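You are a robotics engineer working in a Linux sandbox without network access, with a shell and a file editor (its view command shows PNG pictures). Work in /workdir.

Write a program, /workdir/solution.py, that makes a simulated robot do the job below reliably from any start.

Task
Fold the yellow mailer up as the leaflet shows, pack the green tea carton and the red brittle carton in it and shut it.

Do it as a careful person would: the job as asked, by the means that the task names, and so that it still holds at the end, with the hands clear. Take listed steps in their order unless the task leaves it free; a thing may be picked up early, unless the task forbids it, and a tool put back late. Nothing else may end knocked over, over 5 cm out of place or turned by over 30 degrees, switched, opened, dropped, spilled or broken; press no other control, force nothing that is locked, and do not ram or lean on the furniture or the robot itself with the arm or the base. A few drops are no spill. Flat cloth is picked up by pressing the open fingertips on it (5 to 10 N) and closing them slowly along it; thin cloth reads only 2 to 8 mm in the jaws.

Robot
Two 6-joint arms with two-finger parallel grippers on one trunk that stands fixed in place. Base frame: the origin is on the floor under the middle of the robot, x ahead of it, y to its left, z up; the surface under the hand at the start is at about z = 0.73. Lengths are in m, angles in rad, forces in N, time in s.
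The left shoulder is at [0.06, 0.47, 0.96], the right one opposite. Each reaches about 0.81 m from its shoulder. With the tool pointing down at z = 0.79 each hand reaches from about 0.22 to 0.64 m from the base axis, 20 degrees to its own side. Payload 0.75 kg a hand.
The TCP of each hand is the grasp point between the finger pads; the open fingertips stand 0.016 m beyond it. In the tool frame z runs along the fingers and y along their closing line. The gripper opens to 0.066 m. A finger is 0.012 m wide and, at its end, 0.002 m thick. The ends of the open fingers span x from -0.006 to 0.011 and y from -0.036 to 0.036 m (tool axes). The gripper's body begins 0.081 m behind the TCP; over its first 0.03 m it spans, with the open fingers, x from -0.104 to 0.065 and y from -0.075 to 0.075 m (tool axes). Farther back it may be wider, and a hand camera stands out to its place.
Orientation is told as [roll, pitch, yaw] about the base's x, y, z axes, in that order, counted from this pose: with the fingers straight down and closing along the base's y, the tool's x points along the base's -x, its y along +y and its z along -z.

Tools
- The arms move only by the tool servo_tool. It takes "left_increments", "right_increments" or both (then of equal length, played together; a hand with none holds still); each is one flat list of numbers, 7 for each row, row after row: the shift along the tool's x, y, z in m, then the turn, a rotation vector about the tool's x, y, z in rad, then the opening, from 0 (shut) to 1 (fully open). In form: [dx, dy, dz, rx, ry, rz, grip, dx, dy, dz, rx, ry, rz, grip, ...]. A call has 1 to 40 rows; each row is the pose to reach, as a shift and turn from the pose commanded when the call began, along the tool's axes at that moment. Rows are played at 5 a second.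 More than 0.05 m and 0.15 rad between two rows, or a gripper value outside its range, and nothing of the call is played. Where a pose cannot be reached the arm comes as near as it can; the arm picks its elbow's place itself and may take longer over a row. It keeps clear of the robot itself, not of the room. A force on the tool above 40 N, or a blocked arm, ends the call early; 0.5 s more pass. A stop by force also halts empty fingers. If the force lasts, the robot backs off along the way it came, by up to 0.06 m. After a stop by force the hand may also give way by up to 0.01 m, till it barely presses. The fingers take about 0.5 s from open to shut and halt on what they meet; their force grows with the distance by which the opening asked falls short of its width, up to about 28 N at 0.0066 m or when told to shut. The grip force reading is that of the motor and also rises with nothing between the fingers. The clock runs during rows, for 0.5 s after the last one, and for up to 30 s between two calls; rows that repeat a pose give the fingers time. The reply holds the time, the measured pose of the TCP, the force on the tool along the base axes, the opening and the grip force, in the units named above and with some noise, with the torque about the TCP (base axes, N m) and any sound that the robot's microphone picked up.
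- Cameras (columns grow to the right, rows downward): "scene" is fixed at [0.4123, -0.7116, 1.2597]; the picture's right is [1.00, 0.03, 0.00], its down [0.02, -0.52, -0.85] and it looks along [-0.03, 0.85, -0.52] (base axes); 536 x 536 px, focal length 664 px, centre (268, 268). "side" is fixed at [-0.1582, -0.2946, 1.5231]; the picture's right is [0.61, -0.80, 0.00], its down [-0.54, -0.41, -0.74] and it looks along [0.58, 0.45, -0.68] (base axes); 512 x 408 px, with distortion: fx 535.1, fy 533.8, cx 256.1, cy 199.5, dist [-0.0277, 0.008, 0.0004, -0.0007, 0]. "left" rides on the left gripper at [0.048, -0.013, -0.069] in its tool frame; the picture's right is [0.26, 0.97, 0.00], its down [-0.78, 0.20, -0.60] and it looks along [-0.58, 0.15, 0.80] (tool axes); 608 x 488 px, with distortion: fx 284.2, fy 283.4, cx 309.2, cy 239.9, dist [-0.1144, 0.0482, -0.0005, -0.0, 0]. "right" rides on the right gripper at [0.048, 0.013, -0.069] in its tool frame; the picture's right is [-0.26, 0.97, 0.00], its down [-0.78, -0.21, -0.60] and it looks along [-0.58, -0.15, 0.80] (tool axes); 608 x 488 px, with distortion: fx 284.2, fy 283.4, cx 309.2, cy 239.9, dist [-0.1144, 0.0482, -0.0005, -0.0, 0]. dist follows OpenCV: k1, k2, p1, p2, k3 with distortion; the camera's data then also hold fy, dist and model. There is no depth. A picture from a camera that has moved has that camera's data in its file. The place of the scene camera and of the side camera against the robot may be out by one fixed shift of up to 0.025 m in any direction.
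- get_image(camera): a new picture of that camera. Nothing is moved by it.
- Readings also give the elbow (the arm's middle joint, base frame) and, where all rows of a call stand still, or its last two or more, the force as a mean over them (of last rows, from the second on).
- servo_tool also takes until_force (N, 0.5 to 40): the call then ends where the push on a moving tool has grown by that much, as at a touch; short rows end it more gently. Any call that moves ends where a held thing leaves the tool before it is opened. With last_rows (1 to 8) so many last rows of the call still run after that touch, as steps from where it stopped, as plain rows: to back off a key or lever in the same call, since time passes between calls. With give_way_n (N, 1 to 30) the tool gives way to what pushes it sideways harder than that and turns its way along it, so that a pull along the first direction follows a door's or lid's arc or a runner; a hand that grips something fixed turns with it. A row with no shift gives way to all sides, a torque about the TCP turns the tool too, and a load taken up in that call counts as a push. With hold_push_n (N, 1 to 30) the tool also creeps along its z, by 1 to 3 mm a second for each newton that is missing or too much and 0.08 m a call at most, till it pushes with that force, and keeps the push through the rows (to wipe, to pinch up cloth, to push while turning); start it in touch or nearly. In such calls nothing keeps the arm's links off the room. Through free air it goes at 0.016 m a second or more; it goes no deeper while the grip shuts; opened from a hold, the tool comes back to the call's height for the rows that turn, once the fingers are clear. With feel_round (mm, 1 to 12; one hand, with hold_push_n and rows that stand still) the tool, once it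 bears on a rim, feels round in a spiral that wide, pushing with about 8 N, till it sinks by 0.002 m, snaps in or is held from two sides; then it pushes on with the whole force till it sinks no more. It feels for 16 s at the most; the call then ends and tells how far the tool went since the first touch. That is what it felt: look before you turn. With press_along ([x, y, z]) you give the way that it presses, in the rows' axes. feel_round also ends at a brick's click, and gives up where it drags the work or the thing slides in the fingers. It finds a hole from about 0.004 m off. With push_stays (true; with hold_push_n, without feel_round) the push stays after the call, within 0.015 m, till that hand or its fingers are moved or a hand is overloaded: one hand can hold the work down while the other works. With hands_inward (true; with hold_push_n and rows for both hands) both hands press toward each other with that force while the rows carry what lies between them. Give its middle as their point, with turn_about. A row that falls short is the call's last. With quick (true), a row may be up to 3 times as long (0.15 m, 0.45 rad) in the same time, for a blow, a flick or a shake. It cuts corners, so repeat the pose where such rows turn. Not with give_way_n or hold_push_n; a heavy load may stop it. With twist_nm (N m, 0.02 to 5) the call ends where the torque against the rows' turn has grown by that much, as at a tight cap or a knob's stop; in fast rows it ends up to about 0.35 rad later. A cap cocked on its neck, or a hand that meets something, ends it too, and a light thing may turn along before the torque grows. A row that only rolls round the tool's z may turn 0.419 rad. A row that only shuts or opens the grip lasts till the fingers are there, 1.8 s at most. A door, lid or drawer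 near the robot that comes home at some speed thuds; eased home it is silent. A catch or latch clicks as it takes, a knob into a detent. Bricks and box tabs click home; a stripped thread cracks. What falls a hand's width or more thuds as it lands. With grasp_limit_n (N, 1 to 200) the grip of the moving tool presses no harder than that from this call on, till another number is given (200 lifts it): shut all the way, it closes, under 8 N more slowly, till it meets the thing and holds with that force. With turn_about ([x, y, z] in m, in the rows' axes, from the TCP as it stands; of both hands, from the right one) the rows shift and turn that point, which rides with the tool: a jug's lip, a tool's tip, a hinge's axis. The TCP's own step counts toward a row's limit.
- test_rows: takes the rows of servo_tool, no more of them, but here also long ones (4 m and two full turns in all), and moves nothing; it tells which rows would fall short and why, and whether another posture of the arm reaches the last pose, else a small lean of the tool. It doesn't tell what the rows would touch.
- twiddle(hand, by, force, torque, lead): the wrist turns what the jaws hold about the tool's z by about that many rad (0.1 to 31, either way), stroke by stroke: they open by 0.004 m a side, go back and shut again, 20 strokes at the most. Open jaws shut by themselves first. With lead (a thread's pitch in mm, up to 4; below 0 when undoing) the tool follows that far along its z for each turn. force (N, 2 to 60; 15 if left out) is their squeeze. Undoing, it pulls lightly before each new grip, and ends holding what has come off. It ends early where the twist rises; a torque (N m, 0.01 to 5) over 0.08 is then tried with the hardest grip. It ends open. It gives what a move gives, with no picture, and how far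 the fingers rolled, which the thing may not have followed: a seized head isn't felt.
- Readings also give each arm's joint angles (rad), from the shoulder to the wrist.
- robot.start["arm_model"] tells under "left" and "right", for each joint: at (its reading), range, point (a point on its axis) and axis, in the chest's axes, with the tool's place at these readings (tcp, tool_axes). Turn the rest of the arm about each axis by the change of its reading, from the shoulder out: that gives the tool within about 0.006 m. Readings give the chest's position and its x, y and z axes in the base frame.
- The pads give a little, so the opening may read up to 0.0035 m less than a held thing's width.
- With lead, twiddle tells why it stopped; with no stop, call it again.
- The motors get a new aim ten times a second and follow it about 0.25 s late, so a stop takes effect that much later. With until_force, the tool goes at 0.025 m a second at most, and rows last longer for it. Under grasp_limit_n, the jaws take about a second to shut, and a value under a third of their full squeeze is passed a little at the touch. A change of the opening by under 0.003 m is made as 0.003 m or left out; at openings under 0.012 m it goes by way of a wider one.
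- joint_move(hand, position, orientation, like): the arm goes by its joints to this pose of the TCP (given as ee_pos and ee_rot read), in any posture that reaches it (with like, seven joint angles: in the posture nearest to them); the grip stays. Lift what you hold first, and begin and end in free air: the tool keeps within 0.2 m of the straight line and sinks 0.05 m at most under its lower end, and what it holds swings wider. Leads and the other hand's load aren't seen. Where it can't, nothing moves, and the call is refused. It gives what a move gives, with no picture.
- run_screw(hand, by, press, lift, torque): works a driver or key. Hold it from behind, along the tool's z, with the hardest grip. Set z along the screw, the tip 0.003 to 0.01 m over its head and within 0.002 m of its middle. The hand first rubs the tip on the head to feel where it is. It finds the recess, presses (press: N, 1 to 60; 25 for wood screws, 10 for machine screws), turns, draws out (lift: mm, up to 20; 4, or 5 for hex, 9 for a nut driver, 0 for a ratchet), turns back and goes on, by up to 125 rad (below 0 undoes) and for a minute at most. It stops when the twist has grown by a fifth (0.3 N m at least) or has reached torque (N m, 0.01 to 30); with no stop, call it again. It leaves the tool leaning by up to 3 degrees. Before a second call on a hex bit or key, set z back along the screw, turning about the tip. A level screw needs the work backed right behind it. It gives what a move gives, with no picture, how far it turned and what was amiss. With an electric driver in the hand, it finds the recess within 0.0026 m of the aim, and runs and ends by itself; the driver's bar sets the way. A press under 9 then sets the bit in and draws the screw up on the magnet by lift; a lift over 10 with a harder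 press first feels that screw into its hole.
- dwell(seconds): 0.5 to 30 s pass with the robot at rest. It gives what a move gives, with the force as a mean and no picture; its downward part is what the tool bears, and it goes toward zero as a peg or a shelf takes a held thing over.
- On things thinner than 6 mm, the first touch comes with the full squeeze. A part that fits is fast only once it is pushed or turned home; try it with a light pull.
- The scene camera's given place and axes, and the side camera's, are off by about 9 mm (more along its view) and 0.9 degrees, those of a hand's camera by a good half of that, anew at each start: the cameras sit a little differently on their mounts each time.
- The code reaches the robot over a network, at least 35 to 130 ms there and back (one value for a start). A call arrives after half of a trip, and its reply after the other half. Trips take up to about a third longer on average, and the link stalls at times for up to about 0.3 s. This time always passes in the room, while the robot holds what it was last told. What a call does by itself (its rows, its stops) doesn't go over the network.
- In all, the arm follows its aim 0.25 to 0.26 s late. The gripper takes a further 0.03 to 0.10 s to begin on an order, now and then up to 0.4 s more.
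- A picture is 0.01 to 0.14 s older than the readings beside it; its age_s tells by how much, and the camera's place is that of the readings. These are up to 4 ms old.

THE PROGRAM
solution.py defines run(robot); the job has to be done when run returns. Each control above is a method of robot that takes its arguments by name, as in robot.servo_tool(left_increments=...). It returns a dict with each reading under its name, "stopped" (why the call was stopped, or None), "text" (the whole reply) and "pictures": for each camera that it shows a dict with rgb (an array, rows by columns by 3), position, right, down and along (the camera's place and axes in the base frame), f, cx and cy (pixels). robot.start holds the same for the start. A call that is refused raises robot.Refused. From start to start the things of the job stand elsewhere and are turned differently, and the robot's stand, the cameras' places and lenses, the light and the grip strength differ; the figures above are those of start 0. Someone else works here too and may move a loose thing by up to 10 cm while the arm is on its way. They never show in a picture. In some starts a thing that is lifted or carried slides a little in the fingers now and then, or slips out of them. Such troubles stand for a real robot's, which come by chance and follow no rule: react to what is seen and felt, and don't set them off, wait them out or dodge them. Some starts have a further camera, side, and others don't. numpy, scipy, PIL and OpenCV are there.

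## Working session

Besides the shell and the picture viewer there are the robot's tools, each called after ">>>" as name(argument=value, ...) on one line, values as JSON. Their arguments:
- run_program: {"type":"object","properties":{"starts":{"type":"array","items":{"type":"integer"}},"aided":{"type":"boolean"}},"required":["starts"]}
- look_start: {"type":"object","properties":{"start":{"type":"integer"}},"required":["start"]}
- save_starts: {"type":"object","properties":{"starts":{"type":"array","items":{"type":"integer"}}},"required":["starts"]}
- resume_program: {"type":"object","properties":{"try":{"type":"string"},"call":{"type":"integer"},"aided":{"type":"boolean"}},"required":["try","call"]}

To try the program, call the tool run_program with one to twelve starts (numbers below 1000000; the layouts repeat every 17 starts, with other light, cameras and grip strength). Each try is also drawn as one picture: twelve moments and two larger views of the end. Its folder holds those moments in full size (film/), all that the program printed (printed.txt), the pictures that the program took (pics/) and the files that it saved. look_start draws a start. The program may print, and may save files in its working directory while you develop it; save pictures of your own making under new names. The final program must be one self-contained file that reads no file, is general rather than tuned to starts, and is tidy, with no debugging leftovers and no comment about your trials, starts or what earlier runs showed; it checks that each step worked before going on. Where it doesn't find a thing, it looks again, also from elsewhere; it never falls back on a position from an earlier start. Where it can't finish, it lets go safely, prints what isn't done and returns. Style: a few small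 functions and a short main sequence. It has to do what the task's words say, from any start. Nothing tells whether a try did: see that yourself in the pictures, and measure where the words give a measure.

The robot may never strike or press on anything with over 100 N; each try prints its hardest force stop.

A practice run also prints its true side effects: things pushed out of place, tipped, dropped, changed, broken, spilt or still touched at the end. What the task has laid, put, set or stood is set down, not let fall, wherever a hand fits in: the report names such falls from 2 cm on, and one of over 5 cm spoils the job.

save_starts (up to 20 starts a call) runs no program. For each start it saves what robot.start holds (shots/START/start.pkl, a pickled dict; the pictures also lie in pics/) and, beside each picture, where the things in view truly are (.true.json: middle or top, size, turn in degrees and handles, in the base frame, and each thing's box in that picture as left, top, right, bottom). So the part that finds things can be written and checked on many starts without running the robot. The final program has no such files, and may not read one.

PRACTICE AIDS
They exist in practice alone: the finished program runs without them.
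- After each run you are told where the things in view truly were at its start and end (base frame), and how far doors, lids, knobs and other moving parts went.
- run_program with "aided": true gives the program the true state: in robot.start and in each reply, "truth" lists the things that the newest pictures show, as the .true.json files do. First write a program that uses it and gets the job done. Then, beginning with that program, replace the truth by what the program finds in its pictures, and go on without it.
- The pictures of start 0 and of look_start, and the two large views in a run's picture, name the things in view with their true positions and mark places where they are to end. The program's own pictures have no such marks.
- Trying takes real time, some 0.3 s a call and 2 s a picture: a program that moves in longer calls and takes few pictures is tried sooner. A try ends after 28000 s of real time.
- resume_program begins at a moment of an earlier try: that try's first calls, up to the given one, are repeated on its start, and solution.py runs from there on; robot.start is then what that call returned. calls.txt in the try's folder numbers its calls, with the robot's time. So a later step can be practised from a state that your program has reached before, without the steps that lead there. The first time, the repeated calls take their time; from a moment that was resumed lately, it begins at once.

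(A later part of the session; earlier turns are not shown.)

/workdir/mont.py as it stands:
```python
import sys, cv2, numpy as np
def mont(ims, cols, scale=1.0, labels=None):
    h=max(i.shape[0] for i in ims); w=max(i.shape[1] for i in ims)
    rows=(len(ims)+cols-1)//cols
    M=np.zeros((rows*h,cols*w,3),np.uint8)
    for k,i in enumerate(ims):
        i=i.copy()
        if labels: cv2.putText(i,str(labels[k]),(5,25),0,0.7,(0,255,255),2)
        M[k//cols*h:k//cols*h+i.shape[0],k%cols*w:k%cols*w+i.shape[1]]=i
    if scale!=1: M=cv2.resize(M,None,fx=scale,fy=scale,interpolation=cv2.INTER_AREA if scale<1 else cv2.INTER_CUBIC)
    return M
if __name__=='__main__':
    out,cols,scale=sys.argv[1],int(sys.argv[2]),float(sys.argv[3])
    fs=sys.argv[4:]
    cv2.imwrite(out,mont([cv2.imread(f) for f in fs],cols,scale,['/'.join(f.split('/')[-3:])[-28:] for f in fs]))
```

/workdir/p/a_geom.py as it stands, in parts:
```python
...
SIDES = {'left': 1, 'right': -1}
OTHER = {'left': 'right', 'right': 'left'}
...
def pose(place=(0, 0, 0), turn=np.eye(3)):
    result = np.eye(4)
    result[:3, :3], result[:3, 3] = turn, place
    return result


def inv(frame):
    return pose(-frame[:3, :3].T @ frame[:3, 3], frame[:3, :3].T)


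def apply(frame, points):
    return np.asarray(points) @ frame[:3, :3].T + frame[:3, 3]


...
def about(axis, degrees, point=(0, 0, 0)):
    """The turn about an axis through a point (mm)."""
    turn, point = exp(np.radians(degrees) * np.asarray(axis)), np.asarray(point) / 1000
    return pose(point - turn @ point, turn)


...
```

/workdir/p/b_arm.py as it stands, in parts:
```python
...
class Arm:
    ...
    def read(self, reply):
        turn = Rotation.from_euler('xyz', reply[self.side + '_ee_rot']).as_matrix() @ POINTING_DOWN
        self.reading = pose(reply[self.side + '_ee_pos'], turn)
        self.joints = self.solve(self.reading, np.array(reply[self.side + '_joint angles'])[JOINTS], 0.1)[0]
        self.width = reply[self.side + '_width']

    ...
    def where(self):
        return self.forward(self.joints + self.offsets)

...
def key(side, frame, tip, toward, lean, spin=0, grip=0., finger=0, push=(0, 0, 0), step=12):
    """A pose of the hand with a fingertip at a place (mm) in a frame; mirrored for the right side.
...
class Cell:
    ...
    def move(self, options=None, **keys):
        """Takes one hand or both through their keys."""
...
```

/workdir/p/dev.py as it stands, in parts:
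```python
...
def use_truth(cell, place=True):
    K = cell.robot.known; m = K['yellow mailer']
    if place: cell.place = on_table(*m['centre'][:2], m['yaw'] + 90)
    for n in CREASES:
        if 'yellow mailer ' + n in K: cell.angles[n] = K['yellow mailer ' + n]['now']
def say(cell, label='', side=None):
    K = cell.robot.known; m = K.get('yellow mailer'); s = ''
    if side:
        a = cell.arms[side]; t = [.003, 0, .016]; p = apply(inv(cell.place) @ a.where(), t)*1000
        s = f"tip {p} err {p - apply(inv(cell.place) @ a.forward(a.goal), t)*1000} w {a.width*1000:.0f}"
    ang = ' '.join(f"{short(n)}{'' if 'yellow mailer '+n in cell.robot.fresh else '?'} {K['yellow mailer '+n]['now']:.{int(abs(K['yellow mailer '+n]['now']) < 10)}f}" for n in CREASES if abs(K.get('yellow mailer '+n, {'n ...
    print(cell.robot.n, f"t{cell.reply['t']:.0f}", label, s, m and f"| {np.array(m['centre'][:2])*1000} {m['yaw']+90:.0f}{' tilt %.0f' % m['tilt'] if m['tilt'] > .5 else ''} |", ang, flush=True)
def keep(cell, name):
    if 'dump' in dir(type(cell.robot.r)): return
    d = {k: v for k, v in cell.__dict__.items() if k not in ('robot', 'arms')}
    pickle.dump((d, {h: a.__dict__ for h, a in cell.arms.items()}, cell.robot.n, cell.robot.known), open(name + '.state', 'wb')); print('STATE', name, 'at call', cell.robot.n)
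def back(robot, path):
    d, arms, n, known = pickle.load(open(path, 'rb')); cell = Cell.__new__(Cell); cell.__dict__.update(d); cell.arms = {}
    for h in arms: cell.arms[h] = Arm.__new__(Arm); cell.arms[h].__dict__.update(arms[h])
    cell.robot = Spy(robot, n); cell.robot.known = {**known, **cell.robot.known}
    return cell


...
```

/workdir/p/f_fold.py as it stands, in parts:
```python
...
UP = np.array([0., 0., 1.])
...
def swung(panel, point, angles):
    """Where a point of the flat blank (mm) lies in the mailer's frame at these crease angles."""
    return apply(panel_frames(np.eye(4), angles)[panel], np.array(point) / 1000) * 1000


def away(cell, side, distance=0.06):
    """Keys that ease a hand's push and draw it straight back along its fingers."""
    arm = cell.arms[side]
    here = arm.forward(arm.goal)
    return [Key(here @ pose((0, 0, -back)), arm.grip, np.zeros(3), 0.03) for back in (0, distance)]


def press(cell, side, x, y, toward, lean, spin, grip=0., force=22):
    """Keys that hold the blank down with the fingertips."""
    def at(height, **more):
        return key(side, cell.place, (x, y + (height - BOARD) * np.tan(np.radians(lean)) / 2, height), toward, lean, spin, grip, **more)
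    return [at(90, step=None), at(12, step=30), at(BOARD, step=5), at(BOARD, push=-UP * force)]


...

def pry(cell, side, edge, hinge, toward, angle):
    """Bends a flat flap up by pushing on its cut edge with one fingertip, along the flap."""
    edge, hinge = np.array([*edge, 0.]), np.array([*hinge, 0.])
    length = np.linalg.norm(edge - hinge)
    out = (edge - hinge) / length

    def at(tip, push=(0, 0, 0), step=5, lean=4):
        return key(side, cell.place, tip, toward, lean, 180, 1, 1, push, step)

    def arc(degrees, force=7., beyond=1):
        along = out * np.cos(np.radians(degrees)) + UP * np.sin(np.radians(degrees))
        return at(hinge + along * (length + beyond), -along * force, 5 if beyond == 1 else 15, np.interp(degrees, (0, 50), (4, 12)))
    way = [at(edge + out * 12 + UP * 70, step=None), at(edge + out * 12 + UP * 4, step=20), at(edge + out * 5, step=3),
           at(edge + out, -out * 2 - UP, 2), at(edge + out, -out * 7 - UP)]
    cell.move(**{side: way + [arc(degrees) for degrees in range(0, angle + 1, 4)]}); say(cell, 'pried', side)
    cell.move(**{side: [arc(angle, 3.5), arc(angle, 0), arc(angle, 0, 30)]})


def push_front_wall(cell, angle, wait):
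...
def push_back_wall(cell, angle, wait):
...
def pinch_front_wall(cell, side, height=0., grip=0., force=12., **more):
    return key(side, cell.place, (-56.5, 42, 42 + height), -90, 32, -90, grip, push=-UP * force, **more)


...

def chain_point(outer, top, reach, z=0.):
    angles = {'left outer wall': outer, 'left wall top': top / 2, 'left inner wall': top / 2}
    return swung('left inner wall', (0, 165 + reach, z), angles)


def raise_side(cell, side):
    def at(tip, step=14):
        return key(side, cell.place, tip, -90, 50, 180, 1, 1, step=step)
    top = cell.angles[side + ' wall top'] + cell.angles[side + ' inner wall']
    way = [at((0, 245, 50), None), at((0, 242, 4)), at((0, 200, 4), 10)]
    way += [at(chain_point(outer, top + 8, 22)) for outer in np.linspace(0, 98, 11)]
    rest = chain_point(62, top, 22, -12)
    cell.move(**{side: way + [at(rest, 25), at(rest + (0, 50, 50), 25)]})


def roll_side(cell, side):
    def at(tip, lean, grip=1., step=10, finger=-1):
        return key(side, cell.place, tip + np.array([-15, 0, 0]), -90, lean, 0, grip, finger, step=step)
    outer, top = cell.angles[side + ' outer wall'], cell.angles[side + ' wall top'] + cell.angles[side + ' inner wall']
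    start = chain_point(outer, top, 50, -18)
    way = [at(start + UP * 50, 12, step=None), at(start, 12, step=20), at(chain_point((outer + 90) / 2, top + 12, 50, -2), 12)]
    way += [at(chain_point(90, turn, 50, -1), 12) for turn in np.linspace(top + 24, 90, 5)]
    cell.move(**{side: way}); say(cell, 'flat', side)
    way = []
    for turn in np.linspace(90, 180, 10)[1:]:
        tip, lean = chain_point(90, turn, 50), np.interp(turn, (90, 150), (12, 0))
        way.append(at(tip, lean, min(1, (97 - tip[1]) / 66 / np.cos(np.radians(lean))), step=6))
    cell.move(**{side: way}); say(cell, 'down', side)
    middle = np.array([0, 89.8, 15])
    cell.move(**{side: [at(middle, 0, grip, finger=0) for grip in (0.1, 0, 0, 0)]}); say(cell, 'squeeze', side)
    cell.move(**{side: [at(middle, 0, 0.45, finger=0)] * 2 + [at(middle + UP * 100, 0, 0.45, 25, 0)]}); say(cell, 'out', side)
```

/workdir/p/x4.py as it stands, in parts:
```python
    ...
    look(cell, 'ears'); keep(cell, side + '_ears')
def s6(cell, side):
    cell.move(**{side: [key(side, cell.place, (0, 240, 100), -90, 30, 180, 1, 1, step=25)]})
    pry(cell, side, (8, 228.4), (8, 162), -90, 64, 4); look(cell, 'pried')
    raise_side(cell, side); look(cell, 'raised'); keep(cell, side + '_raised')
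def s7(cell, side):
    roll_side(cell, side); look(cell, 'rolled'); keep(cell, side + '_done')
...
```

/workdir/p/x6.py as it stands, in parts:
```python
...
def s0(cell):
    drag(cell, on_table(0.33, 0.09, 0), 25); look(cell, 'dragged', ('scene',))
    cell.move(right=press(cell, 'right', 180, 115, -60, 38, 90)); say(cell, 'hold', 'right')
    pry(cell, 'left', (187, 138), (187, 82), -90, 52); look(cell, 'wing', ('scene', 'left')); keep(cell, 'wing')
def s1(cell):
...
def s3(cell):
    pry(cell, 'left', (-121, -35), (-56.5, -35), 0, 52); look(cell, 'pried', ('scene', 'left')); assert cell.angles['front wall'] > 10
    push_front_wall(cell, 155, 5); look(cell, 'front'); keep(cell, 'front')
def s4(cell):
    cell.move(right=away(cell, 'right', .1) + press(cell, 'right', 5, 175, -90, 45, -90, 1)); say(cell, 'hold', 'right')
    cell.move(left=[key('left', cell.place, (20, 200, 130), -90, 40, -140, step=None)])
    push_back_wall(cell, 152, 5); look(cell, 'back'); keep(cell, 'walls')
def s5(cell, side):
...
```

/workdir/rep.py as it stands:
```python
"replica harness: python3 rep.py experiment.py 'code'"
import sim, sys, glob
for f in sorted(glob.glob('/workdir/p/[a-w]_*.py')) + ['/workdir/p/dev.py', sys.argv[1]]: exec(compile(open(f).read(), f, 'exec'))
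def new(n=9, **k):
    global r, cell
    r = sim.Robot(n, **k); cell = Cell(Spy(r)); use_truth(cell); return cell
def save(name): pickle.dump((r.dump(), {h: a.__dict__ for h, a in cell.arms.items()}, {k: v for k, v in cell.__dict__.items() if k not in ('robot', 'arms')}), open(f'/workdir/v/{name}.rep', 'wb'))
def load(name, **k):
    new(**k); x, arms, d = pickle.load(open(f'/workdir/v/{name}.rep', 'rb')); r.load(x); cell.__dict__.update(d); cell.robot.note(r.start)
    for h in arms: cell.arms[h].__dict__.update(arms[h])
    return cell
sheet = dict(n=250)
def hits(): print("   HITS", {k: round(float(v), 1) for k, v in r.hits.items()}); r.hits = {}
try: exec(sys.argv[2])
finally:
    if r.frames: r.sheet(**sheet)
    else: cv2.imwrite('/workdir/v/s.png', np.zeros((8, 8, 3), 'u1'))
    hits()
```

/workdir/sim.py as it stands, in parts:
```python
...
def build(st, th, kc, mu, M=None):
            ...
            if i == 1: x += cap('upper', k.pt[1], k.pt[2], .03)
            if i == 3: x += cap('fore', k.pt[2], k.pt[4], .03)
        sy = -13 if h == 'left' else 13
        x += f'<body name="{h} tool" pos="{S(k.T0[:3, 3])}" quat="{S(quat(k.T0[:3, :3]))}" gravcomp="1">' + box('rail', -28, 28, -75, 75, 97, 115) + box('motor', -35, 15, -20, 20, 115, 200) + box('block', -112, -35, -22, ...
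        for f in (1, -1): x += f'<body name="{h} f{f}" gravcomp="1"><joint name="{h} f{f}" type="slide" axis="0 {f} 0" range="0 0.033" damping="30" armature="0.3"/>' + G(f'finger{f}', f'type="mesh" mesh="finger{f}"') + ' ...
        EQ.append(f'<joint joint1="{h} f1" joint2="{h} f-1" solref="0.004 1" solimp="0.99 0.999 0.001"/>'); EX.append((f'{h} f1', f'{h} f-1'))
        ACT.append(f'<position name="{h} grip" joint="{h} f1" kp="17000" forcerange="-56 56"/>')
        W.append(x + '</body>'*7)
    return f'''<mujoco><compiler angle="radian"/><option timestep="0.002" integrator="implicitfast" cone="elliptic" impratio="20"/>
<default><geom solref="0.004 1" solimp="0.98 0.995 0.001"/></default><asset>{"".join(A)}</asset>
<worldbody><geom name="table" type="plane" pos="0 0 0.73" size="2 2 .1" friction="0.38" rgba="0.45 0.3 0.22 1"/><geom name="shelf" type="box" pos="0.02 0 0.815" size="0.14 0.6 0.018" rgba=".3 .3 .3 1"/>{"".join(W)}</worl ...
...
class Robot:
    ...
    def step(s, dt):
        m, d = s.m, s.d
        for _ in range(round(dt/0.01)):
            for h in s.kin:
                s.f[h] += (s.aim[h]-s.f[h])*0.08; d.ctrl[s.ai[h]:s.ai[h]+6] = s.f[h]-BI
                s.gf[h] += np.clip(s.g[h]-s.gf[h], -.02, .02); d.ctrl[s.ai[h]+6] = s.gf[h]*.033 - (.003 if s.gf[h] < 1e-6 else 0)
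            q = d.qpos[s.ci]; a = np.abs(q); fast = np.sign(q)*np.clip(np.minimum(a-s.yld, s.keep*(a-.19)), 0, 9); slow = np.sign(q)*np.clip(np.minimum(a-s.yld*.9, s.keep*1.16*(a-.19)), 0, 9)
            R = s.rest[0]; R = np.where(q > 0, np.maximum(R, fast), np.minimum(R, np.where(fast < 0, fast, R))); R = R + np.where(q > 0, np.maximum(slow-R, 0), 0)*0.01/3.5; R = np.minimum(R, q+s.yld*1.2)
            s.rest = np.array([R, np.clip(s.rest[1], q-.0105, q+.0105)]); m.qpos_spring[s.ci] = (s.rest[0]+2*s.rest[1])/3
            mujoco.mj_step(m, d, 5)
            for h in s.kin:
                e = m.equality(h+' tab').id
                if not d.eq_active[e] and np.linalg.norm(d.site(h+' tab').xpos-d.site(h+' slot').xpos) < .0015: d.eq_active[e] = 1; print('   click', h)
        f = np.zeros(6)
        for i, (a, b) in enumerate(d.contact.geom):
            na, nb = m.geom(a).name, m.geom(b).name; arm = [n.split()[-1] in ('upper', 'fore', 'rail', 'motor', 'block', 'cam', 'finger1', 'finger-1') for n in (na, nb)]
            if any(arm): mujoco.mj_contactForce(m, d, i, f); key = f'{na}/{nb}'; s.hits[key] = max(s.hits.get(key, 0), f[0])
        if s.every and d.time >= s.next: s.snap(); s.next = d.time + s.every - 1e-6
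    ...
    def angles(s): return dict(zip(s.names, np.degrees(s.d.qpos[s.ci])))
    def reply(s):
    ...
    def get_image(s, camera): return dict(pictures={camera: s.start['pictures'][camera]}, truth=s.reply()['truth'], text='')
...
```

>>> resume_program(try="021_start9", call=26, aided=true)

```text
start 9: the program crashed; ended at 93 s after 18 calls; force stops 0; side effects: gift box is still touched; picture: runs/023_start9/film.png
truly, at the start (base frame, m): yellow mailer middle [0.336, 0.109, 0.731], turned -79.0 degrees; green tea carton middle [0.443, 0.508, 0.739], turned 117.0 degrees; yellow mailer inside top [0.34, 0.11, 0.733], turned -79.0 degrees; red brittle carton middle [0.402, -0.184, 0.738], turned 43.0 degrees; yellow mailer right front ear middle [0.272, -0.02, 0.731], turned to -0.0 degrees (shut 90.0, open 0.0); yellow mailer right outer wall middle [0.361, -0.014, 0.731], turned to -0.0 degrees (shut 90.0, open 0.0); yellow mailer front wall middle [0.249, 0.093, 0.731], turned to 0.0 degrees (shut 90.0, open 0.0); yellow mailer right wall top middle [0.367, -0.049, 0.731], turned to 0.0 degrees (shut 90.0, open 0.0); yellow mailer right inner wall middle [0.374, -0.084, 0.731], turned to 0.0 degrees (shut 90.0, open 0.0); yellow mailer right back ear middle [0.444, 0.013, 0.731], turned to 0.0 degrees (shut 90.0, open 0.0); yellow mailer back wall middle [0.424, 0.127, 0.731], turned to -0.0 degrees (shut 90.0, open 0.0); yellow mailer left front ear middle [0.228, 0.206, 0.731], turned to -0.0 degrees (shut 90.0, open 0.0); yellow mailer left inner wall middle [0.299, 0.303, 0.731], turned to 0.0 degrees (shut 90.0, open 0.0); yellow mailer left outer wall middle [0.312, 0.233, 0.731], turned to -0.0 degrees (shut 90.0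, open 0.0); yellow mailer left wall top middle [0.305, 0.268, 0.731], turned to 0.0 degrees (shut 90.0, open 0.0); yellow mailer right lid wing middle [0.53, 0.039, 0.731], turned to 0.0 degrees (shut 90.0, open 0.0)
truly, at the end (base frame, m): yellow mailer middle [0.366, 0.093, 0.731], turned -92.0 degrees; green tea carton middle [0.443, 0.508, 0.739], turned 117.0 degrees; yellow mailer inside top [0.37, 0.093, 0.733], turned -92.0 degrees; red brittle carton middle [0.402, -0.184, 0.738], turned 43.0 degrees; yellow mailer right outer wall middle [0.361, -0.033, 0.732], turned to 0.0 degrees (shut 90.0, open 0.0); yellow mailer right back ear middle [0.435, -0.025, 0.757], turned to 1.2 degrees (shut 90.0, open 0.0); yellow mailer right wall top middle [0.359, -0.069, 0.732], turned to 0.1 degrees (shut 90.0, open 0.0); yellow mailer front wall middle [0.277, 0.096, 0.732], turned to 0.0 degrees (shut 90.0, open 0.0); yellow mailer back wall middle [0.441, 0.09, 0.758], turned to 54.7 degrees (shut 90.0, open 0.0); yellow mailer right inner wall middle [0.358, -0.104, 0.732], turned to -0.0 degrees (shut 90.0, open 0.0); yellow mailer right front ear middle [0.274, -0.019, 0.732], turned to 0.9 degrees (shut 90.0, open 0.0); yellow mailer right lid wing middle [0.487, -0.018, 0.83], turned to 0.0 degrees (shut 90.0, open 0.0); yellow mailer lid middle [0.491, 0.088, 0.83], turned to 0.8 degrees (shut 90.0, open 0.0); yellow mailer left front ear middle [0.282, 0.211, 0.732], turned to 0.0 degrees (shut 90.0, open 0.0); yellow mailer left outer wall middle [0.37, 0.219, 0.731], turned to -0.0 degrees (shut 90.0, open 0.0); yellow mailer left back ear middle [0.444, 0.205, 0.757], turned to 0.0 degrees (shut 90.0, open 0.0)
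truly, parts that move: yellow mailer right front ear turns from 90 (shut) to 0 (open) degrees: -0 at the start, -0 to 0.9 on the way, 0.9 at the end; yellow mailer right outer wall turns from 90 (shut) to 0 (open) degrees: -0 at the start, -0 to 0.8 on the way, 0 at the end; yellow mailer front wall turns from 90 (shut) to 0 (open) degrees: 0 at the start, 0 to 0.2 on the way, 0 at the end; yellow mailer right wall top turns from 90 (shut) to 0 (open) degrees: 0 at the start, 0 to 0.1 on the way, 0.1 at the end; yellow mailer right inner wall turns from 90 (shut) to 0 (open) degrees: 0 at the start, 0 to 0 on the way, -0 at the end; yellow mailer right back ear turns from 90 (shut) to 0 (open) degrees: 0 at the start, 0 to 1.2 on the way, 1.2 at the end; yellow mailer back wall turns from 90 (shut) to 0 (open) degrees: -0 at the start, -0.1 to 110.1 on the way, 54.7 at the end; yellow mailer left front ear turns from 90 (shut) to 0 (open) degrees: -0 at the start, -0 to -0 on the way, 0 at the end
28 t51 hold tip [-33.7 -68.4   7.4] err [1.3 1.6 4.8] w 0 | [331.  93.] 2 | LLW 17 RFE 0.9 RBE 1.2 ROW 0.6
30 t64 swung tip [ 10.5  72.  111.2] err [10.   3.2  2.4] w 66 | [339.  89.] -4 | BW 110 lid 4.5 LLW 19 RFE 0.9 RBE 1.2 ROW 0.7
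34 t68 lid  | [339.  89.] -4 | BW 56 lid? 4.5 LLW 19 RFE 0.9 RBE 1.2 ROW 0.7
STATE lid at call 34
38 t80 dragged  | [364.  92.] -1 | BW? 56 lid? 4.5 LLW 19 RFE 0.9 RBE 1.2
40 t86 hold tip [ 27.1 -72.2   3.4] err [-0.9  0.8  0.8] w 0 | [364.  92.] -1 | BW 55 lid 0.8 LLW? 19 RFE 0.9 RBE 1.2
STATE held at call 40
41 t92 pried tip [-55.7 -25.9  52.8] err [ 8.4  9.1 -5.7] w 66 | [366.  93.] -2 | BW 55 lid 0.8 LLW? 19 RFE 0.9 RBE 1.2
44 t93 pried  | [366.  93.] -2 | BW 55 lid 0.8 LLW? 19 RFE 0.9 RBE 1.2
Traceback (most recent call last):
  File "solution.py", line 523, in run
    cell = back(robot, '/workdir/runs/021_start9/wing.state'); s1(cell); assert cell.angles['back wall'] > 40; s2(cell); s3(cell); s4(cell)
                                                                                                                         ~~^^^^^^
  File "solution.py", line 511, in s3
    pry(cell, 'left', (-121, -35), (-56.5, -35), 0, 52); look(cell, 'pried', ('scene', 'left')); assert cell.angles['front wall'] > 10
                                                                                                        ^^^^^^^^^^^^^^^^^^^^^^^^^^^^^^
AssertionError
```

```bash
cd /workdir && R=runs/023_start9; ls $R/film $R/pics | tr '\n' ' '; P=($(ls $R/pics/*.png)); python3 mont.py v/a.png 3 0.85 ${P[@]: -3}; cat src/t*.py 2>/dev/null | head -0; ls src
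```

```text
runs/023_start9/film: 00_41s.png 01_50s.png 02_59s.png 03_65s.png 04_68s.png 05_74s.png 06_80s.png 07_80s.png 08_86s.png 09_92s.png 10_93s.png 11_93s.png  runs/023_start9/pics: 036_left.json 036_left.png 045_scene.json 045_scene.png 046_left.json 046_left.png 047_right.json 047_right.png 053_scene.json 053_scene.png 060_scene.json 060_scene.png 061_left.json 061_left.png base0.py
base1.py
base2.py
e1.py
e10.py
e11.py
e12.py
e2.py
e3.py
e4.py
e5.py
e6.py
e7.py
e8.py
e9.py
flatfit.py
kin.py
mot.py
```

```bash
cd /workdir && R=runs/023_start9; python3 - <<'E'
import cv2
from mont import mont
R='runs/023_start9/'
a=[cv2.resize(cv2.imread(R+'film/'+f)[120:340,60:340],None,fx=2,fy=2) for f in ('08_86s.png','09_92s.png')]
b=[cv2.imread(R+'pics/'+f) for f in ('036_left.png','061_left.png')]
cv2.imwrite('v/a.png',mont(a+b,2,0.9))
E
```

```text
(no output)
```

View /workdir/v/a.png

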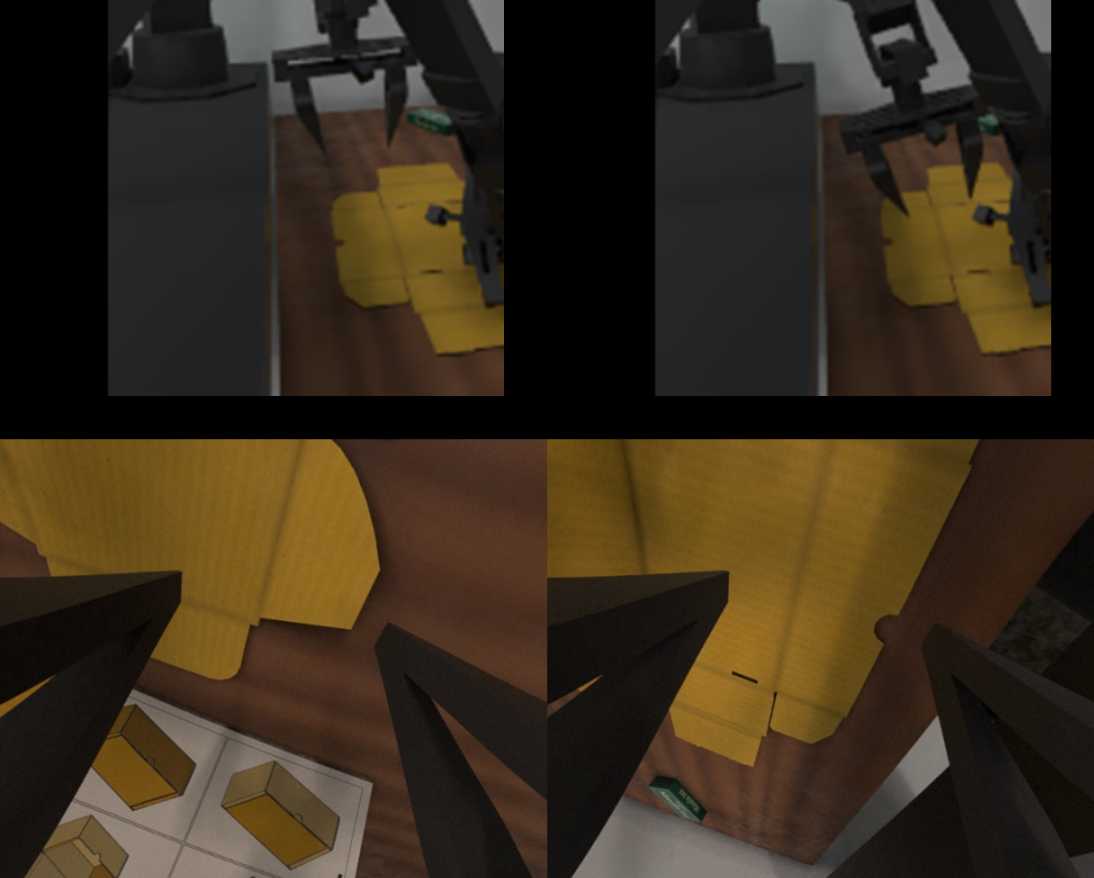

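```bash
cd /workdir && cat > p/x7.py <<'E'


def look(cell, label='look', cams=('scene', 'left', 'right')):
    for c in cams: cell.robot.get_image(camera=c)
    use_truth(cell); say(cell, label)
def tipsay(cell, label):
    a = cell.arms['left']; p = apply(inv(cell.place) @ a.where(), [.003, .0335, .016])*1000
    print('   ', label, p, np.array(cell.reply['left_contact_force']))
def trial(cell, down, force, lean0, y=-35):
    edge, hinge = np.array([-121, y, 0.]), np.array([-56.5, y, 0.]); length = 64.5; out = np.array([-1., 0, 0])
    def at(tip, push=(0, 0, 0), step=5, lean=lean0):
        return key('left', cell.place, tip, 0, lean, 180, 1, 1, push, step)
    def arc(degrees, force=force, beyond=1):
        along = out * np.cos(np.radians(degrees)) + UP * np.sin(np.radians(degrees))
        return at(hinge + along * (length + beyond), -along * force, 5 if beyond == 1 else 15, np.interp(degrees, (0, 50), (lean0, 12)))
    print('TRIAL', down, force, lean0)
    for label, way in (('table', [at(edge + out * 12 + UP * 30, step=20), at(edge + out * 12 + UP * 4, step=20), at(edge + out * 5, -UP * down, step=3)]),
                       ('touch', [at(edge + out, -out * 3 - UP * down, 2)]), ('load', [at(edge + out, -out * force - UP * down)]), ('0', [arc(0)]), ('4', [arc(4)]), ('12', [arc(8), arc(12)]), ('44', [arc(d) for d in range(16, 45, 4)])):
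        cell.move(left=way); tipsay(cell, label)
    look(cell, 'up', ('left',))
    cell.move(left=[arc(44, 3.5), arc(44, 0), arc(44, 0, 30)]); look(cell, 'rest', ('left',))
    return cell.angles['front wall'] > 5
def run(robot):
    cell = back(robot, '/workdir/runs/023_start9/held.state')
    for args in ((1, 7, 4), (4, 7, 4), (4, 10, 10)):
        if trial(cell, *args): break
    keep(cell, 'pried')
E
./mkp p/x7.py
```

```text
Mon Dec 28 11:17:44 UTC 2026
```

>>> resume_program(try="023_start9", call=40, aided=true)

```text
start 9: the program ran to its end; ended at 116 s after 30 calls; force stops 0; side effects: gift box is still touched; picture: runs/024_start9/film.png
truly, at the start (base frame, m): yellow mailer middle [0.336, 0.109, 0.731], turned -79.0 degrees; green tea carton middle [0.443, 0.508, 0.739], turned 117.0 degrees; yellow mailer inside top [0.34, 0.11, 0.733], turned -79.0 degrees; red brittle carton middle [0.402, -0.184, 0.738], turned 43.0 degrees; yellow mailer right front ear middle [0.272, -0.02, 0.731], turned to -0.0 degrees (shut 90.0, open 0.0); yellow mailer right outer wall middle [0.361, -0.014, 0.731], turned to -0.0 degrees (shut 90.0, open 0.0); yellow mailer front wall middle [0.249, 0.093, 0.731], turned to 0.0 degrees (shut 90.0, open 0.0); yellow mailer right wall top middle [0.367, -0.049, 0.731], turned to 0.0 degrees (shut 90.0, open 0.0); yellow mailer right inner wall middle [0.374, -0.084, 0.731], turned to 0.0 degrees (shut 90.0, open 0.0); yellow mailer right back ear middle [0.444, 0.013, 0.731], turned to 0.0 degrees (shut 90.0, open 0.0); yellow mailer back wall middle [0.424, 0.127, 0.731], turned to -0.0 degrees (shut 90.0, open 0.0); yellow mailer left front ear middle [0.228, 0.206, 0.731], turned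 to -0.0 degrees (shut 90.0, open 0.0); yellow mailer left inner wall middle [0.299, 0.303, 0.731], turned to 0.0 degrees (shut 90.0, open 0.0); yellow mailer left outer wall middle [0.312, 0.233, 0.731], turned to -0.0 degrees (shut 90.0, open 0.0); yellow mailer left wall top middle [0.305, 0.268, 0.731], turned to 0.0 degrees (shut 90.0, open 0.0); yellow mailer right lid wing middle [0.53, 0.039, 0.731], turned to 0.0 degrees (shut 90.0, open 0.0)
truly, at the end (base frame, m): yellow mailer middle [0.366, 0.093, 0.731], turned -93.0 degrees; green tea carton middle [0.443, 0.508, 0.739], turned 117.0 degrees; yellow mailer inside top [0.37, 0.093, 0.733], turned -93.0 degrees; red brittle carton middle [0.402, -0.184, 0.738], turned 43.0 degrees; yellow mailer right outer wall middle [0.36, -0.033, 0.732], turned to 0.0 degrees (shut 90.0, open 0.0); yellow mailer right back ear middle [0.435, -0.025, 0.757], turned to 1.2 degrees (shut 90.0, open 0.0); yellow mailer right wall top middle [0.358, -0.068, 0.732], turned to 0.1 degrees (shut 90.0, open 0.0); yellow mailer back wall middle [0.442, 0.09, 0.758], turned to 54.7 degrees (shut 90.0, open 0.0); yellow mailer front wall middle [0.278, 0.098, 0.732], turned to 0.0 degrees (shut 90.0, open 0.0); yellow mailer right inner wall middle [0.357, -0.104, 0.732], turned to -0.0 degrees (shut 90.0, open 0.0); yellow mailer right front ear middle [0.273, -0.017, 0.732], turned to 0.9 degrees (shut 90.0, open 0.0); yellow mailer right lid wing middle [0.486, -0.019, 0.83], turned to 0.0 degrees (shut 90.0, open 0.0); yellow mailer lid middle [0.492, 0.087, 0.83], turned to 0.8 degrees (shut 90.0, open 0.0); yellow mailer left front ear middle [0.284, 0.212, 0.732], turned to 0.0 degrees (shut 90.0, open 0.0); yellow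 mailer left back ear middle [0.446, 0.204, 0.757], turned to 0.0 degrees (shut 90.0, open 0.0); yellow mailer left outer wall middle [0.373, 0.219, 0.731], turned to -0.0 degrees (shut 90.0, open 0.0)
truly, parts that move: yellow mailer right front ear turns from 90 (shut) to 0 (open) degrees: -0 at the start, -0 to 0.9 on the way, 0.9 at the end; yellow mailer right outer wall turns from 90 (shut) to 0 (open) degrees: -0 at the start, -0 to 0.8 on the way, 0 at the end; yellow mailer front wall turns from 90 (shut) to 0 (open) degrees: 0 at the start, 0 to 6.6 on the way, 0 at the end; yellow mailer right wall top turns from 90 (shut) to 0 (open) degrees: 0 at the start, 0 to 0.1 on the way, 0.1 at the end; yellow mailer right inner wall turns from 90 (shut) to 0 (open) degrees: 0 at the start, 0 to 0 on the way, -0 at the end; yellow mailer right back ear turns from 90 (shut) to 0 (open) degrees: 0 at the start, 0 to 1.2 on the way, 1.2 at the end; yellow mailer back wall turns from 90 (shut) to 0 (open) degrees: -0 at the start, -0.1 to 110.1 on the way, 54.7 at the end; yellow mailer left front ear turns from 90 (shut) to 0 (open) degrees: -0 at the start, -0 to -0 on the way, 0 at the end
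TRIAL 1 7 4
    table [-130.6  -30.7    2. ] [-9.3 14.7 15. ]
    touch [-130.5  -30.7    1.8] [-12.7  13.8  14.6]
    load [-127.   -31.8    1.7] [-13.2  10.8  13.6]
    0 [-121.4  -32.6    1.9] [-10.3   7.4   9.6]
    4 [-116.8  -32.3    3. ] [ -0.1 -10.4  -4.4]
    12 [-115.8  -30.2    8.6] [ 0.6 -8.6 -6.4]
    44 [-94.2 -26.2  40.1] [-1.2  0.2 -4. ]
48 t95 up  | [366.  93.] -2 | BW 55 lid 0.8 LLW? 19 RFE 0.9 RBE 1.2
50 t96 rest  | [366.  93.] -2 | BW 55 lid 0.8 LLW? 19 RFE 0.9 RBE 1.2
TRIAL 4 7 4
    table [-131.1  -31.3    1.7] [-7.6 10.6 15.9]
    touch [-131.1  -31.4    1.6] [-13.4  13.4  16.9]
    load [-130.7  -31.6    1.6] [-13.2   9.6  16.6]
    0 [-122.7  -31.9    1.8] [-9.2  4.4 11.6]
    4 [-116.6  -31.3    1.9] [-1.3 -6.9 -4.6]
    12 [-116.3  -31.     9.2] [ 0.5 -8.1 -6.3]
    44 [-95.  -26.6  39.8] [-0.6  0.9 -3.9]
58 t105 up  | [366.  93.] -3 | BW 55 lid 0.8 LLW? 19 RFE 0.9 RBE 1.2
60 t106 rest  | [366.  93.] -3 | BW 55 lid 0.8 LLW? 19 RFE 0.9 RBE 1.2
TRIAL 4 10 10
TEXT 61 ["left hand out of reach, approached as far as the arm can: row 3 (row 3: the arm would meet the robot's body; short by 0.009 m and 0.0 rad)"]
    table [-132.1  -31.9   25.5] [ 2.  -1.   3.6]
    touch [-127.4  -29.    24.9] [-2.4  3.4  3. ]
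    load [-113.   -23.3   24.7] [-1.6  1.6  1.3]
    0 [-111.   -23.7   25.7] [-1.9  4.3 -0.8]
    4 [-109.4  -24.9   31.9] [ 1.2 -2.3 -4.8]
    12 [-108.7  -23.8   39.9] [ 0.4 -2.2 -5.7]
    44 [-100.6  -23.5   66.3] [-0.9 -0.4 -4.5]
68 t114 up  | [366.  93.] -3 | BW 55 lid 0.8 LLW? 19 RFE 0.9 RBE 1.2
70 t116 rest  | [366.  93.] -3 | BW 55 lid 0.8 LLW? 19 RFE 0.9 RBE 1.2
STATE pried at call 70
```

```bash
cd /workdir && python3 - <<'E'
s=open('/workdir/p/x7.py').read()
s=s.replace("((1, 7, 4), (4, 7, 4), (4, 10, 10))","((1, 15, 4), (1, 22, 4))")
s+="""    push_front_wall(cell, 155, 5); look(cell, 'front'); keep(cell, 'front')
    cell.move(right=away(cell, 'right', .1) + press(cell, 'right', 5, 175, -90, 45, -90, 1)); say(cell, 'hold', 'right')
    cell.move(left=[key('left', cell.place, (20, 200, 130), -90, 40, -140, step=None)])
    push_back_wall(cell, 152, 5); look(cell, 'back'); keep(cell, 'walls')
"""
s=s.replace("    keep(cell, 'pried')\n","    keep(cell, 'pried')\n    if cell.angles['front wall'] < 5: return\n")
open('/workdir/p/x7.py','w').write(s)
E
./mkp p/x7.py
```

```text
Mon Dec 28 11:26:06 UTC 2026
```

>>> resume_program(try="023_start9", call=40, aided=true)

```text
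start 9: the program ran to its end; ended at 141 s after 24 calls; force stops 0; side effects: gift box right inner is still touched; picture: runs/025_start9/film.png
truly, at the start (base frame, m): yellow mailer middle [0.336, 0.109, 0.731], turned -79.0 degrees; green tea carton middle [0.443, 0.508, 0.739], turned 117.0 degrees; yellow mailer inside top [0.34, 0.11, 0.733], turned -79.0 degrees; red brittle carton middle [0.402, -0.184, 0.738], turned 43.0 degrees; yellow mailer right front ear middle [0.272, -0.02, 0.731], turned to -0.0 degrees (shut 90.0, open 0.0); yellow mailer right outer wall middle [0.361, -0.014, 0.731], turned to -0.0 degrees (shut 90.0, open 0.0); yellow mailer front wall middle [0.249, 0.093, 0.731], turned to 0.0 degrees (shut 90.0, open 0.0); yellow mailer right wall top middle [0.367, -0.049, 0.731], turned to 0.0 degrees (shut 90.0, open 0.0); yellow mailer right inner wall middle [0.374, -0.084, 0.731], turned to 0.0 degrees (shut 90.0, open 0.0); yellow mailer right back ear middle [0.444, 0.013, 0.731], turned to 0.0 degrees (shut 90.0, open 0.0); yellow mailer back wall middle [0.424, 0.127, 0.731], turned to -0.0 degrees (shut 90.0, open 0.0); yellow mailer left front ear middle [0.228, 0.206, 0.731], turned to -0.0 degrees (shut 90.0, open 0.0); yellow mailer left inner wall middle [0.299, 0.303, 0.731], turned to 0.0 degrees (shut 90.0, open 0.0); yellow mailer left outer wall middle [0.312, 0.233, 0.731], turned to -0.0 degrees (shut 90.0, open 0.0); yellow mailer left wall top middle [0.305, 0.268, 0.731], turned to 0.0 degrees (shut 90.0, open 0.0); yellow mailer right lid wing middle [0.53, 0.039, 0.731], turned to 0.0 degrees (shut 90.0, open 0.0)
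truly, at the end (base frame, m): yellow mailer middle [0.366, 0.097, 0.732], turned -93.0 degrees; green tea carton middle [0.443, 0.508, 0.739], turned 117.0 degrees; yellow mailer inside top [0.37, 0.096, 0.733], turned -93.0 degrees; red brittle carton middle [0.402, -0.184, 0.738], turned 43.0 degrees; yellow mailer right inner wall middle [0.357, -0.1, 0.731], turned to 0.4 degrees (shut 90.0, open 0.0); yellow mailer right wall top middle [0.359, -0.065, 0.731], turned to -0.4 degrees (shut 90.0, open 0.0); yellow mailer right outer wall middle [0.36, -0.029, 0.732], turned to 0.0 degrees (shut 90.0, open 0.0); yellow mailer right back ear middle [0.422, -0.021, 0.762], turned to -0.9 degrees (shut 90.0, open 0.0); yellow mailer right front ear middle [0.298, -0.015, 0.762], turned to -8.4 degrees (shut 90.0, open 0.0); yellow mailer left lid wing middle [0.437, 0.198, 0.851], turned to 19.0 degrees (shut 90.0, open 0.0); yellow mailer left back ear middle [0.433, 0.209, 0.762], turned to -0.9 degrees (shut 90.0, open 0.0); yellow mailer left inner wall middle [0.376, 0.293, 0.732], turned to -0.1 degrees (shut 90.0, open 0.0); yellow mailer right lid wing middle [0.434, -0.013, 0.85], turned to 0.0 degrees (shut 90.0, open 0.0); yellow mailer left wall top middle [0.374, 0.258, 0.732], turned to 0.0 degrees (shut 90.0, open 0.0); yellow mailer left outer wall middle [0.372, 0.222, 0.732], turned to 0.0 degrees (shut 90.0, open 0.0); yellow mailer lid middle [0.439, 0.093, 0.85], turned to 1.4 degrees (shut 90.0, open 0.0)
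truly, parts that move: yellow mailer right front ear turns from 90 (shut) to 0 (open) degrees: -0 at the start, -23.2 to 0.9 on the way, -8.4 at the end; yellow mailer right outer wall turns from 90 (shut) to 0 (open) degrees: -0 at the start, -0 to 0.1 on the way, 0 at the end; yellow mailer front wall turns from 90 (shut) to 0 (open) degrees: 0 at the start, 0 to 145 on the way, 83.8 at the end; yellow mailer right wall top turns from 90 (shut) to 0 (open) degrees: 0 at the start, -0.4 to 0.1 on the way, -0.4 at the end; yellow mailer right inner wall turns from 90 (shut) to 0 (open) degrees: 0 at the start, 0 to 0.4 on the way, 0.4 at the end; yellow mailer right back ear turns from 90 (shut) to 0 (open) degrees: 0 at the start, -14.4 to 1.2 on the way, -0.9 at the end; yellow mailer back wall turns from 90 (shut) to 0 (open) degrees: -0 at the start, -0 to 143.1 on the way, 143.1 at the end; yellow mailer left front ear turns from 90 (shut) to 0 (open) degrees: -0 at the start, -23.2 to -0 on the way, -8.4 at the end
TRIAL 1 15 4
    table [-130.5  -30.4    1.9] [-9.  14.  13.6]
    touch [-130.2  -30.7    2. ] [-14.   15.6  15.3]
    load [-113.2  -30.7    1.8] [-15.7  10.    8. ]
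    0 [-112.8  -30.8    1.8] [-13.3   4.7   9. ]
    4 [-111.5  -29.2    2. ] [-4.2 -9.3 -5.7]
    12 [-108.   -25.6    6.4] [-2.9 -7.2 -5.4]
    44 [-84.1 -17.1  36.2] [ 0.4  0.1 -3.1]
48 t95 up  | [377.  93.] -6 | FW 5.9 BW 54 lid 0.6 LLW? 19 RFE 0.9 RBE 1.2
50 t97 rest  | [377.  93.] -6 | FW 5.9 BW 54 lid 0.6 LLW? 19 RFE 0.9 RBE 1.2
STATE pried at call 50
52 t110 over tip [ 12.8 -38.2  32.9] err [-6.6 -5.   5.1] w 66 | [378.  92.] -6 | FW 145 BW 54 lid 0.6 LFE -23 LLW? 19 RFE -23 RBE 1.2
56 t112 front  | [378.  92.] -6 | FW 84 BW 54 lid 0.6 LFE -8.4 LLW? 19 RFE -8.4 RBE 1.2
STATE front at call 56
57 t118 hold tip [   4.7 -170.7    7. ] err [-0.3  4.3  4.4] w 66 | [377.  93.] -6 | FW 84 BW 54 lid 0.6 LFE -8.4 LLW? 19 RFE -8.4 RBE 1.2
60 t137 over tip [-12.5  67.8  52.5] err [11.9 -0.2 12.8] w 0 | [366.  97.] -3 | FW? 84 BW 143 lid 5.1 LFE -8.4 LBE -14 LLW 19 RFE -8.4 RBE -14
64 t141 back  | [366.  97.] -3 | FW? 84 BW? 143 lid 1.4 LFE? -8.4 LBE -0.9 LLW 19 RFE -8.4 RBE -0.9
STATE walls at call 64
```

```bash
cd /workdir
python3 - <<'E'
s=open('/workdir/sim.py').read()
s=s.replace("np.clip(np.minimum(a-s.yld, s.keep*(a-.19)), 0, 9)","np.clip(s.keep*(a-.21), 0, 9)").replace("np.clip(np.minimum(a-s.yld*.9, s.keep*1.16*(a-.19)), 0, 9)","np.clip(s.keep*1.17*(a-.21), 0, 9)")
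s=s.replace('solref="0.004 1" solimp="0.98 0.995 0.001"/></default>','solref="0.004 1" solimp="0.98 0.995 0.001"/></default>').replace('impratio="20"','impratio="200"')
open('/workdir/sim.py','w').write(s)
s=open('/workdir/p/f_fold.py').read()
s=s.replace("def pry(cell, side, edge, hinge, toward, angle):","def pry(cell, side, edge, hinge, toward, angle, force):").replace("def arc(degrees, force=7., beyond=1):","def arc(degrees, share=1., beyond=1):").replace("-along * force, 5 if beyond == 1","-along * force * share, 5 if beyond == 1").replace("-out * 7 - UP)]","-out * force - UP)]").replace("arc(angle, 3.5)","arc(angle, 0.5)")
a=s.index('def chain_point')
s=s[:a]+'''def chain_point(outer, top, reach, z=0.):
    angles = {'left outer wall': outer, 'left wall top': top / 2, 'left inner wall': top / 2}
    return swung('left inner wall', (0, 165 + reach, z), angles)


def raise_side(cell, side, wait):
    other = OTHER[side]

    def at(tip, step=14):
        return key(side, cell.place, tip + np.array([-12, 0, 0]), -90, 50, 180, 1, 1, step=step)

    def holding(degrees, force):
        held = pinch_front_wall(cell, other, force=force)
        tilt = cell.place @ about((SIDES[side], 0, 0), degrees, (0, -SIDES[side] * 93, 0)) @ inv(cell.place)
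        return held._replace(pose=pose(UP * degrees / 1000) @ tilt @ held.pose, step=0.005)
    cell.move(**{side: [at((0, 250, 60), None), at((0, 250, 4))], other: [holding(0, 0), holding(6, 0)]}); say(cell, 'lifted', side)
    cell.move(**{side: [at((0, 192, 4), 10)]}); say(cell, 'under', side)
    cell.move(**{other: [holding(0, 0), holding(0, 12)]}); say(cell, 'down', side)
    way = [at(chain_point(outer, np.interp(outer, (0, 90), (10, 30)), 24)) for outer in np.linspace(0, 90, 10)]
    way += [at(chain_point(92, 60, 22))] * 5 * wait
    cell.move(**{side: way}); say(cell, 'up', side)
    rest = chain_point(52, 25, 22, -12)
    cell.move(**{side: [at(chain_point(70, 40, 22), 20), at(rest, 20), at(rest + (0, 50, 50), 25)]})


'''+s[s.index('def roll_side'):]
open('/workdir/p/f_fold.py','w').write(s)
s=open('/workdir/p/x6.py').read()
s=s.replace("-90, 52); look","-90, 48, 8); look").replace("0, 52); look","0, 48, 15); look")
s=s[:s.index('def run')]+'''def s6(cell, side):
    raise_side(cell, side, 3); look(cell, 'raised'); keep(cell, side + '_raised')
def s7(cell, side):
    roll_side(cell, side); look(cell, 'rolled'); keep(cell, side + '_done')
'''
open('/workdir/p/x6.py','w').write(s)
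E
python3 rep.py p/x6.py "
load('front'); s4(cell); save('walls'); hits(); r.film(2); s5(cell,'left'); save('ears'); hits(); s6(cell,'left'); save('raised'); sheet.update(k=18,views=[(-160,35),(180,5)])" | cut -c1-330
```

```text
1 t96 hold tip [   6.  -174.2    6.2] err [1.  0.8 3.6] w 66 | [368.9  93.8] -0 | FW 88 BW 52 lid -1.5 LFE -1.1 LLW 22 RFE -1.1 RWT -2.0 RIW 2.1
4 t115 over tip [-21.6  67.2  43.5] err [ 2.7 -0.8  3.8] w -2 | [312.5  97. ] 16 | FW 88 BW 102 lid 4.0 LFE -1.1 LBE -1.0 LLW 20 RFE -1.1 RBE -1.0 RWT -2.7 RIW 2.5
8 t118 back  | [303.5  96.3] 19 | FW 88 BW 80 lid 2.4 LFE -1.1 LBE -1.0 LLW 22 RFE -1.1 RBE -1.1 RWT -2.3 RIW 2.5
   HITS {'base/right finger1': 6.5, 'base/right finger-1': 5.3, 'right inner wall/right finger1': 17.3, 'right inner wall/right finger-1': 20.7, 'left lid wing/left finger-1': 2.5, 'lid/left finger-1': 3.7, 'lid/left finger1': 21.4, 'back wall/left finger1': 18.9, 'back wall/left finger-1': 10.1, 'left rail/left lid wing': 0.3}
9 t124 pinch tip [-57.4 -42.6  41.6] err [-0.9 -0.6 -0.4] w 2 | [303.7  95.6] 18 | FW 89 BW 80 lid 2.4 LFE -1.1 LBE -1.1 LLW 22 RFE -1.1 RBE -1.0 RWT -1.2 RIW 1.0
   HITS {'right inner wall/right finger1': 11.7, 'right inner wall/right finger-1': 17.4, 'front wall/right finger1': 14.0, 'front wall/right finger-1': 14.0}Traceback (most recent call last):
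  File "/workdir/rep.py", line 14, in <module>
    try: exec(sys.argv[2])
         ~~~~^^^^^^^^^^^^^
  File "<string>", line 2, in <module>
  File "p/x6.py", line 28, in s5
    for end in ('front', 'back'): push_ear(cell, side, end, 156, 4); say(cell, end, side)
                                  ~~~~~~~~^^^^^^^^^^^^^^^^^^^^^^^^^
  File "/workdir/p/f_fold.py", line 128, in push_ear
    cell.move(**{side: way + way[-1:] * 5 * wait}); say(cell, 'ear over', side)
    ~~~~~~~~~^^^^^^^^^^^^^^^^^^^^^^^^^^^^^^^^^^^^^
  File "/workdir/p/b_arm.py", line 154, in move
    routes = {side: self.arms[side].route(way) for side, way in keys.items()}
                    ~~~~~~~~~~~~~~~~~~~~~^^^^^
  File "/workdir/p/b_arm.py", line 89, in route
    way = [joints, self.posture(key.pose)]
                   ~~~~~~~~~~~~^^^^^^^^^^
  File "/workdir/p/b_arm.py", line 78, in posture
    raise Trouble(f'the {self.side} hand cannot reach {target[:3, 3].round(3)}')
Trouble: the left hand cannot reach [0.2 0.3 0.8]
```

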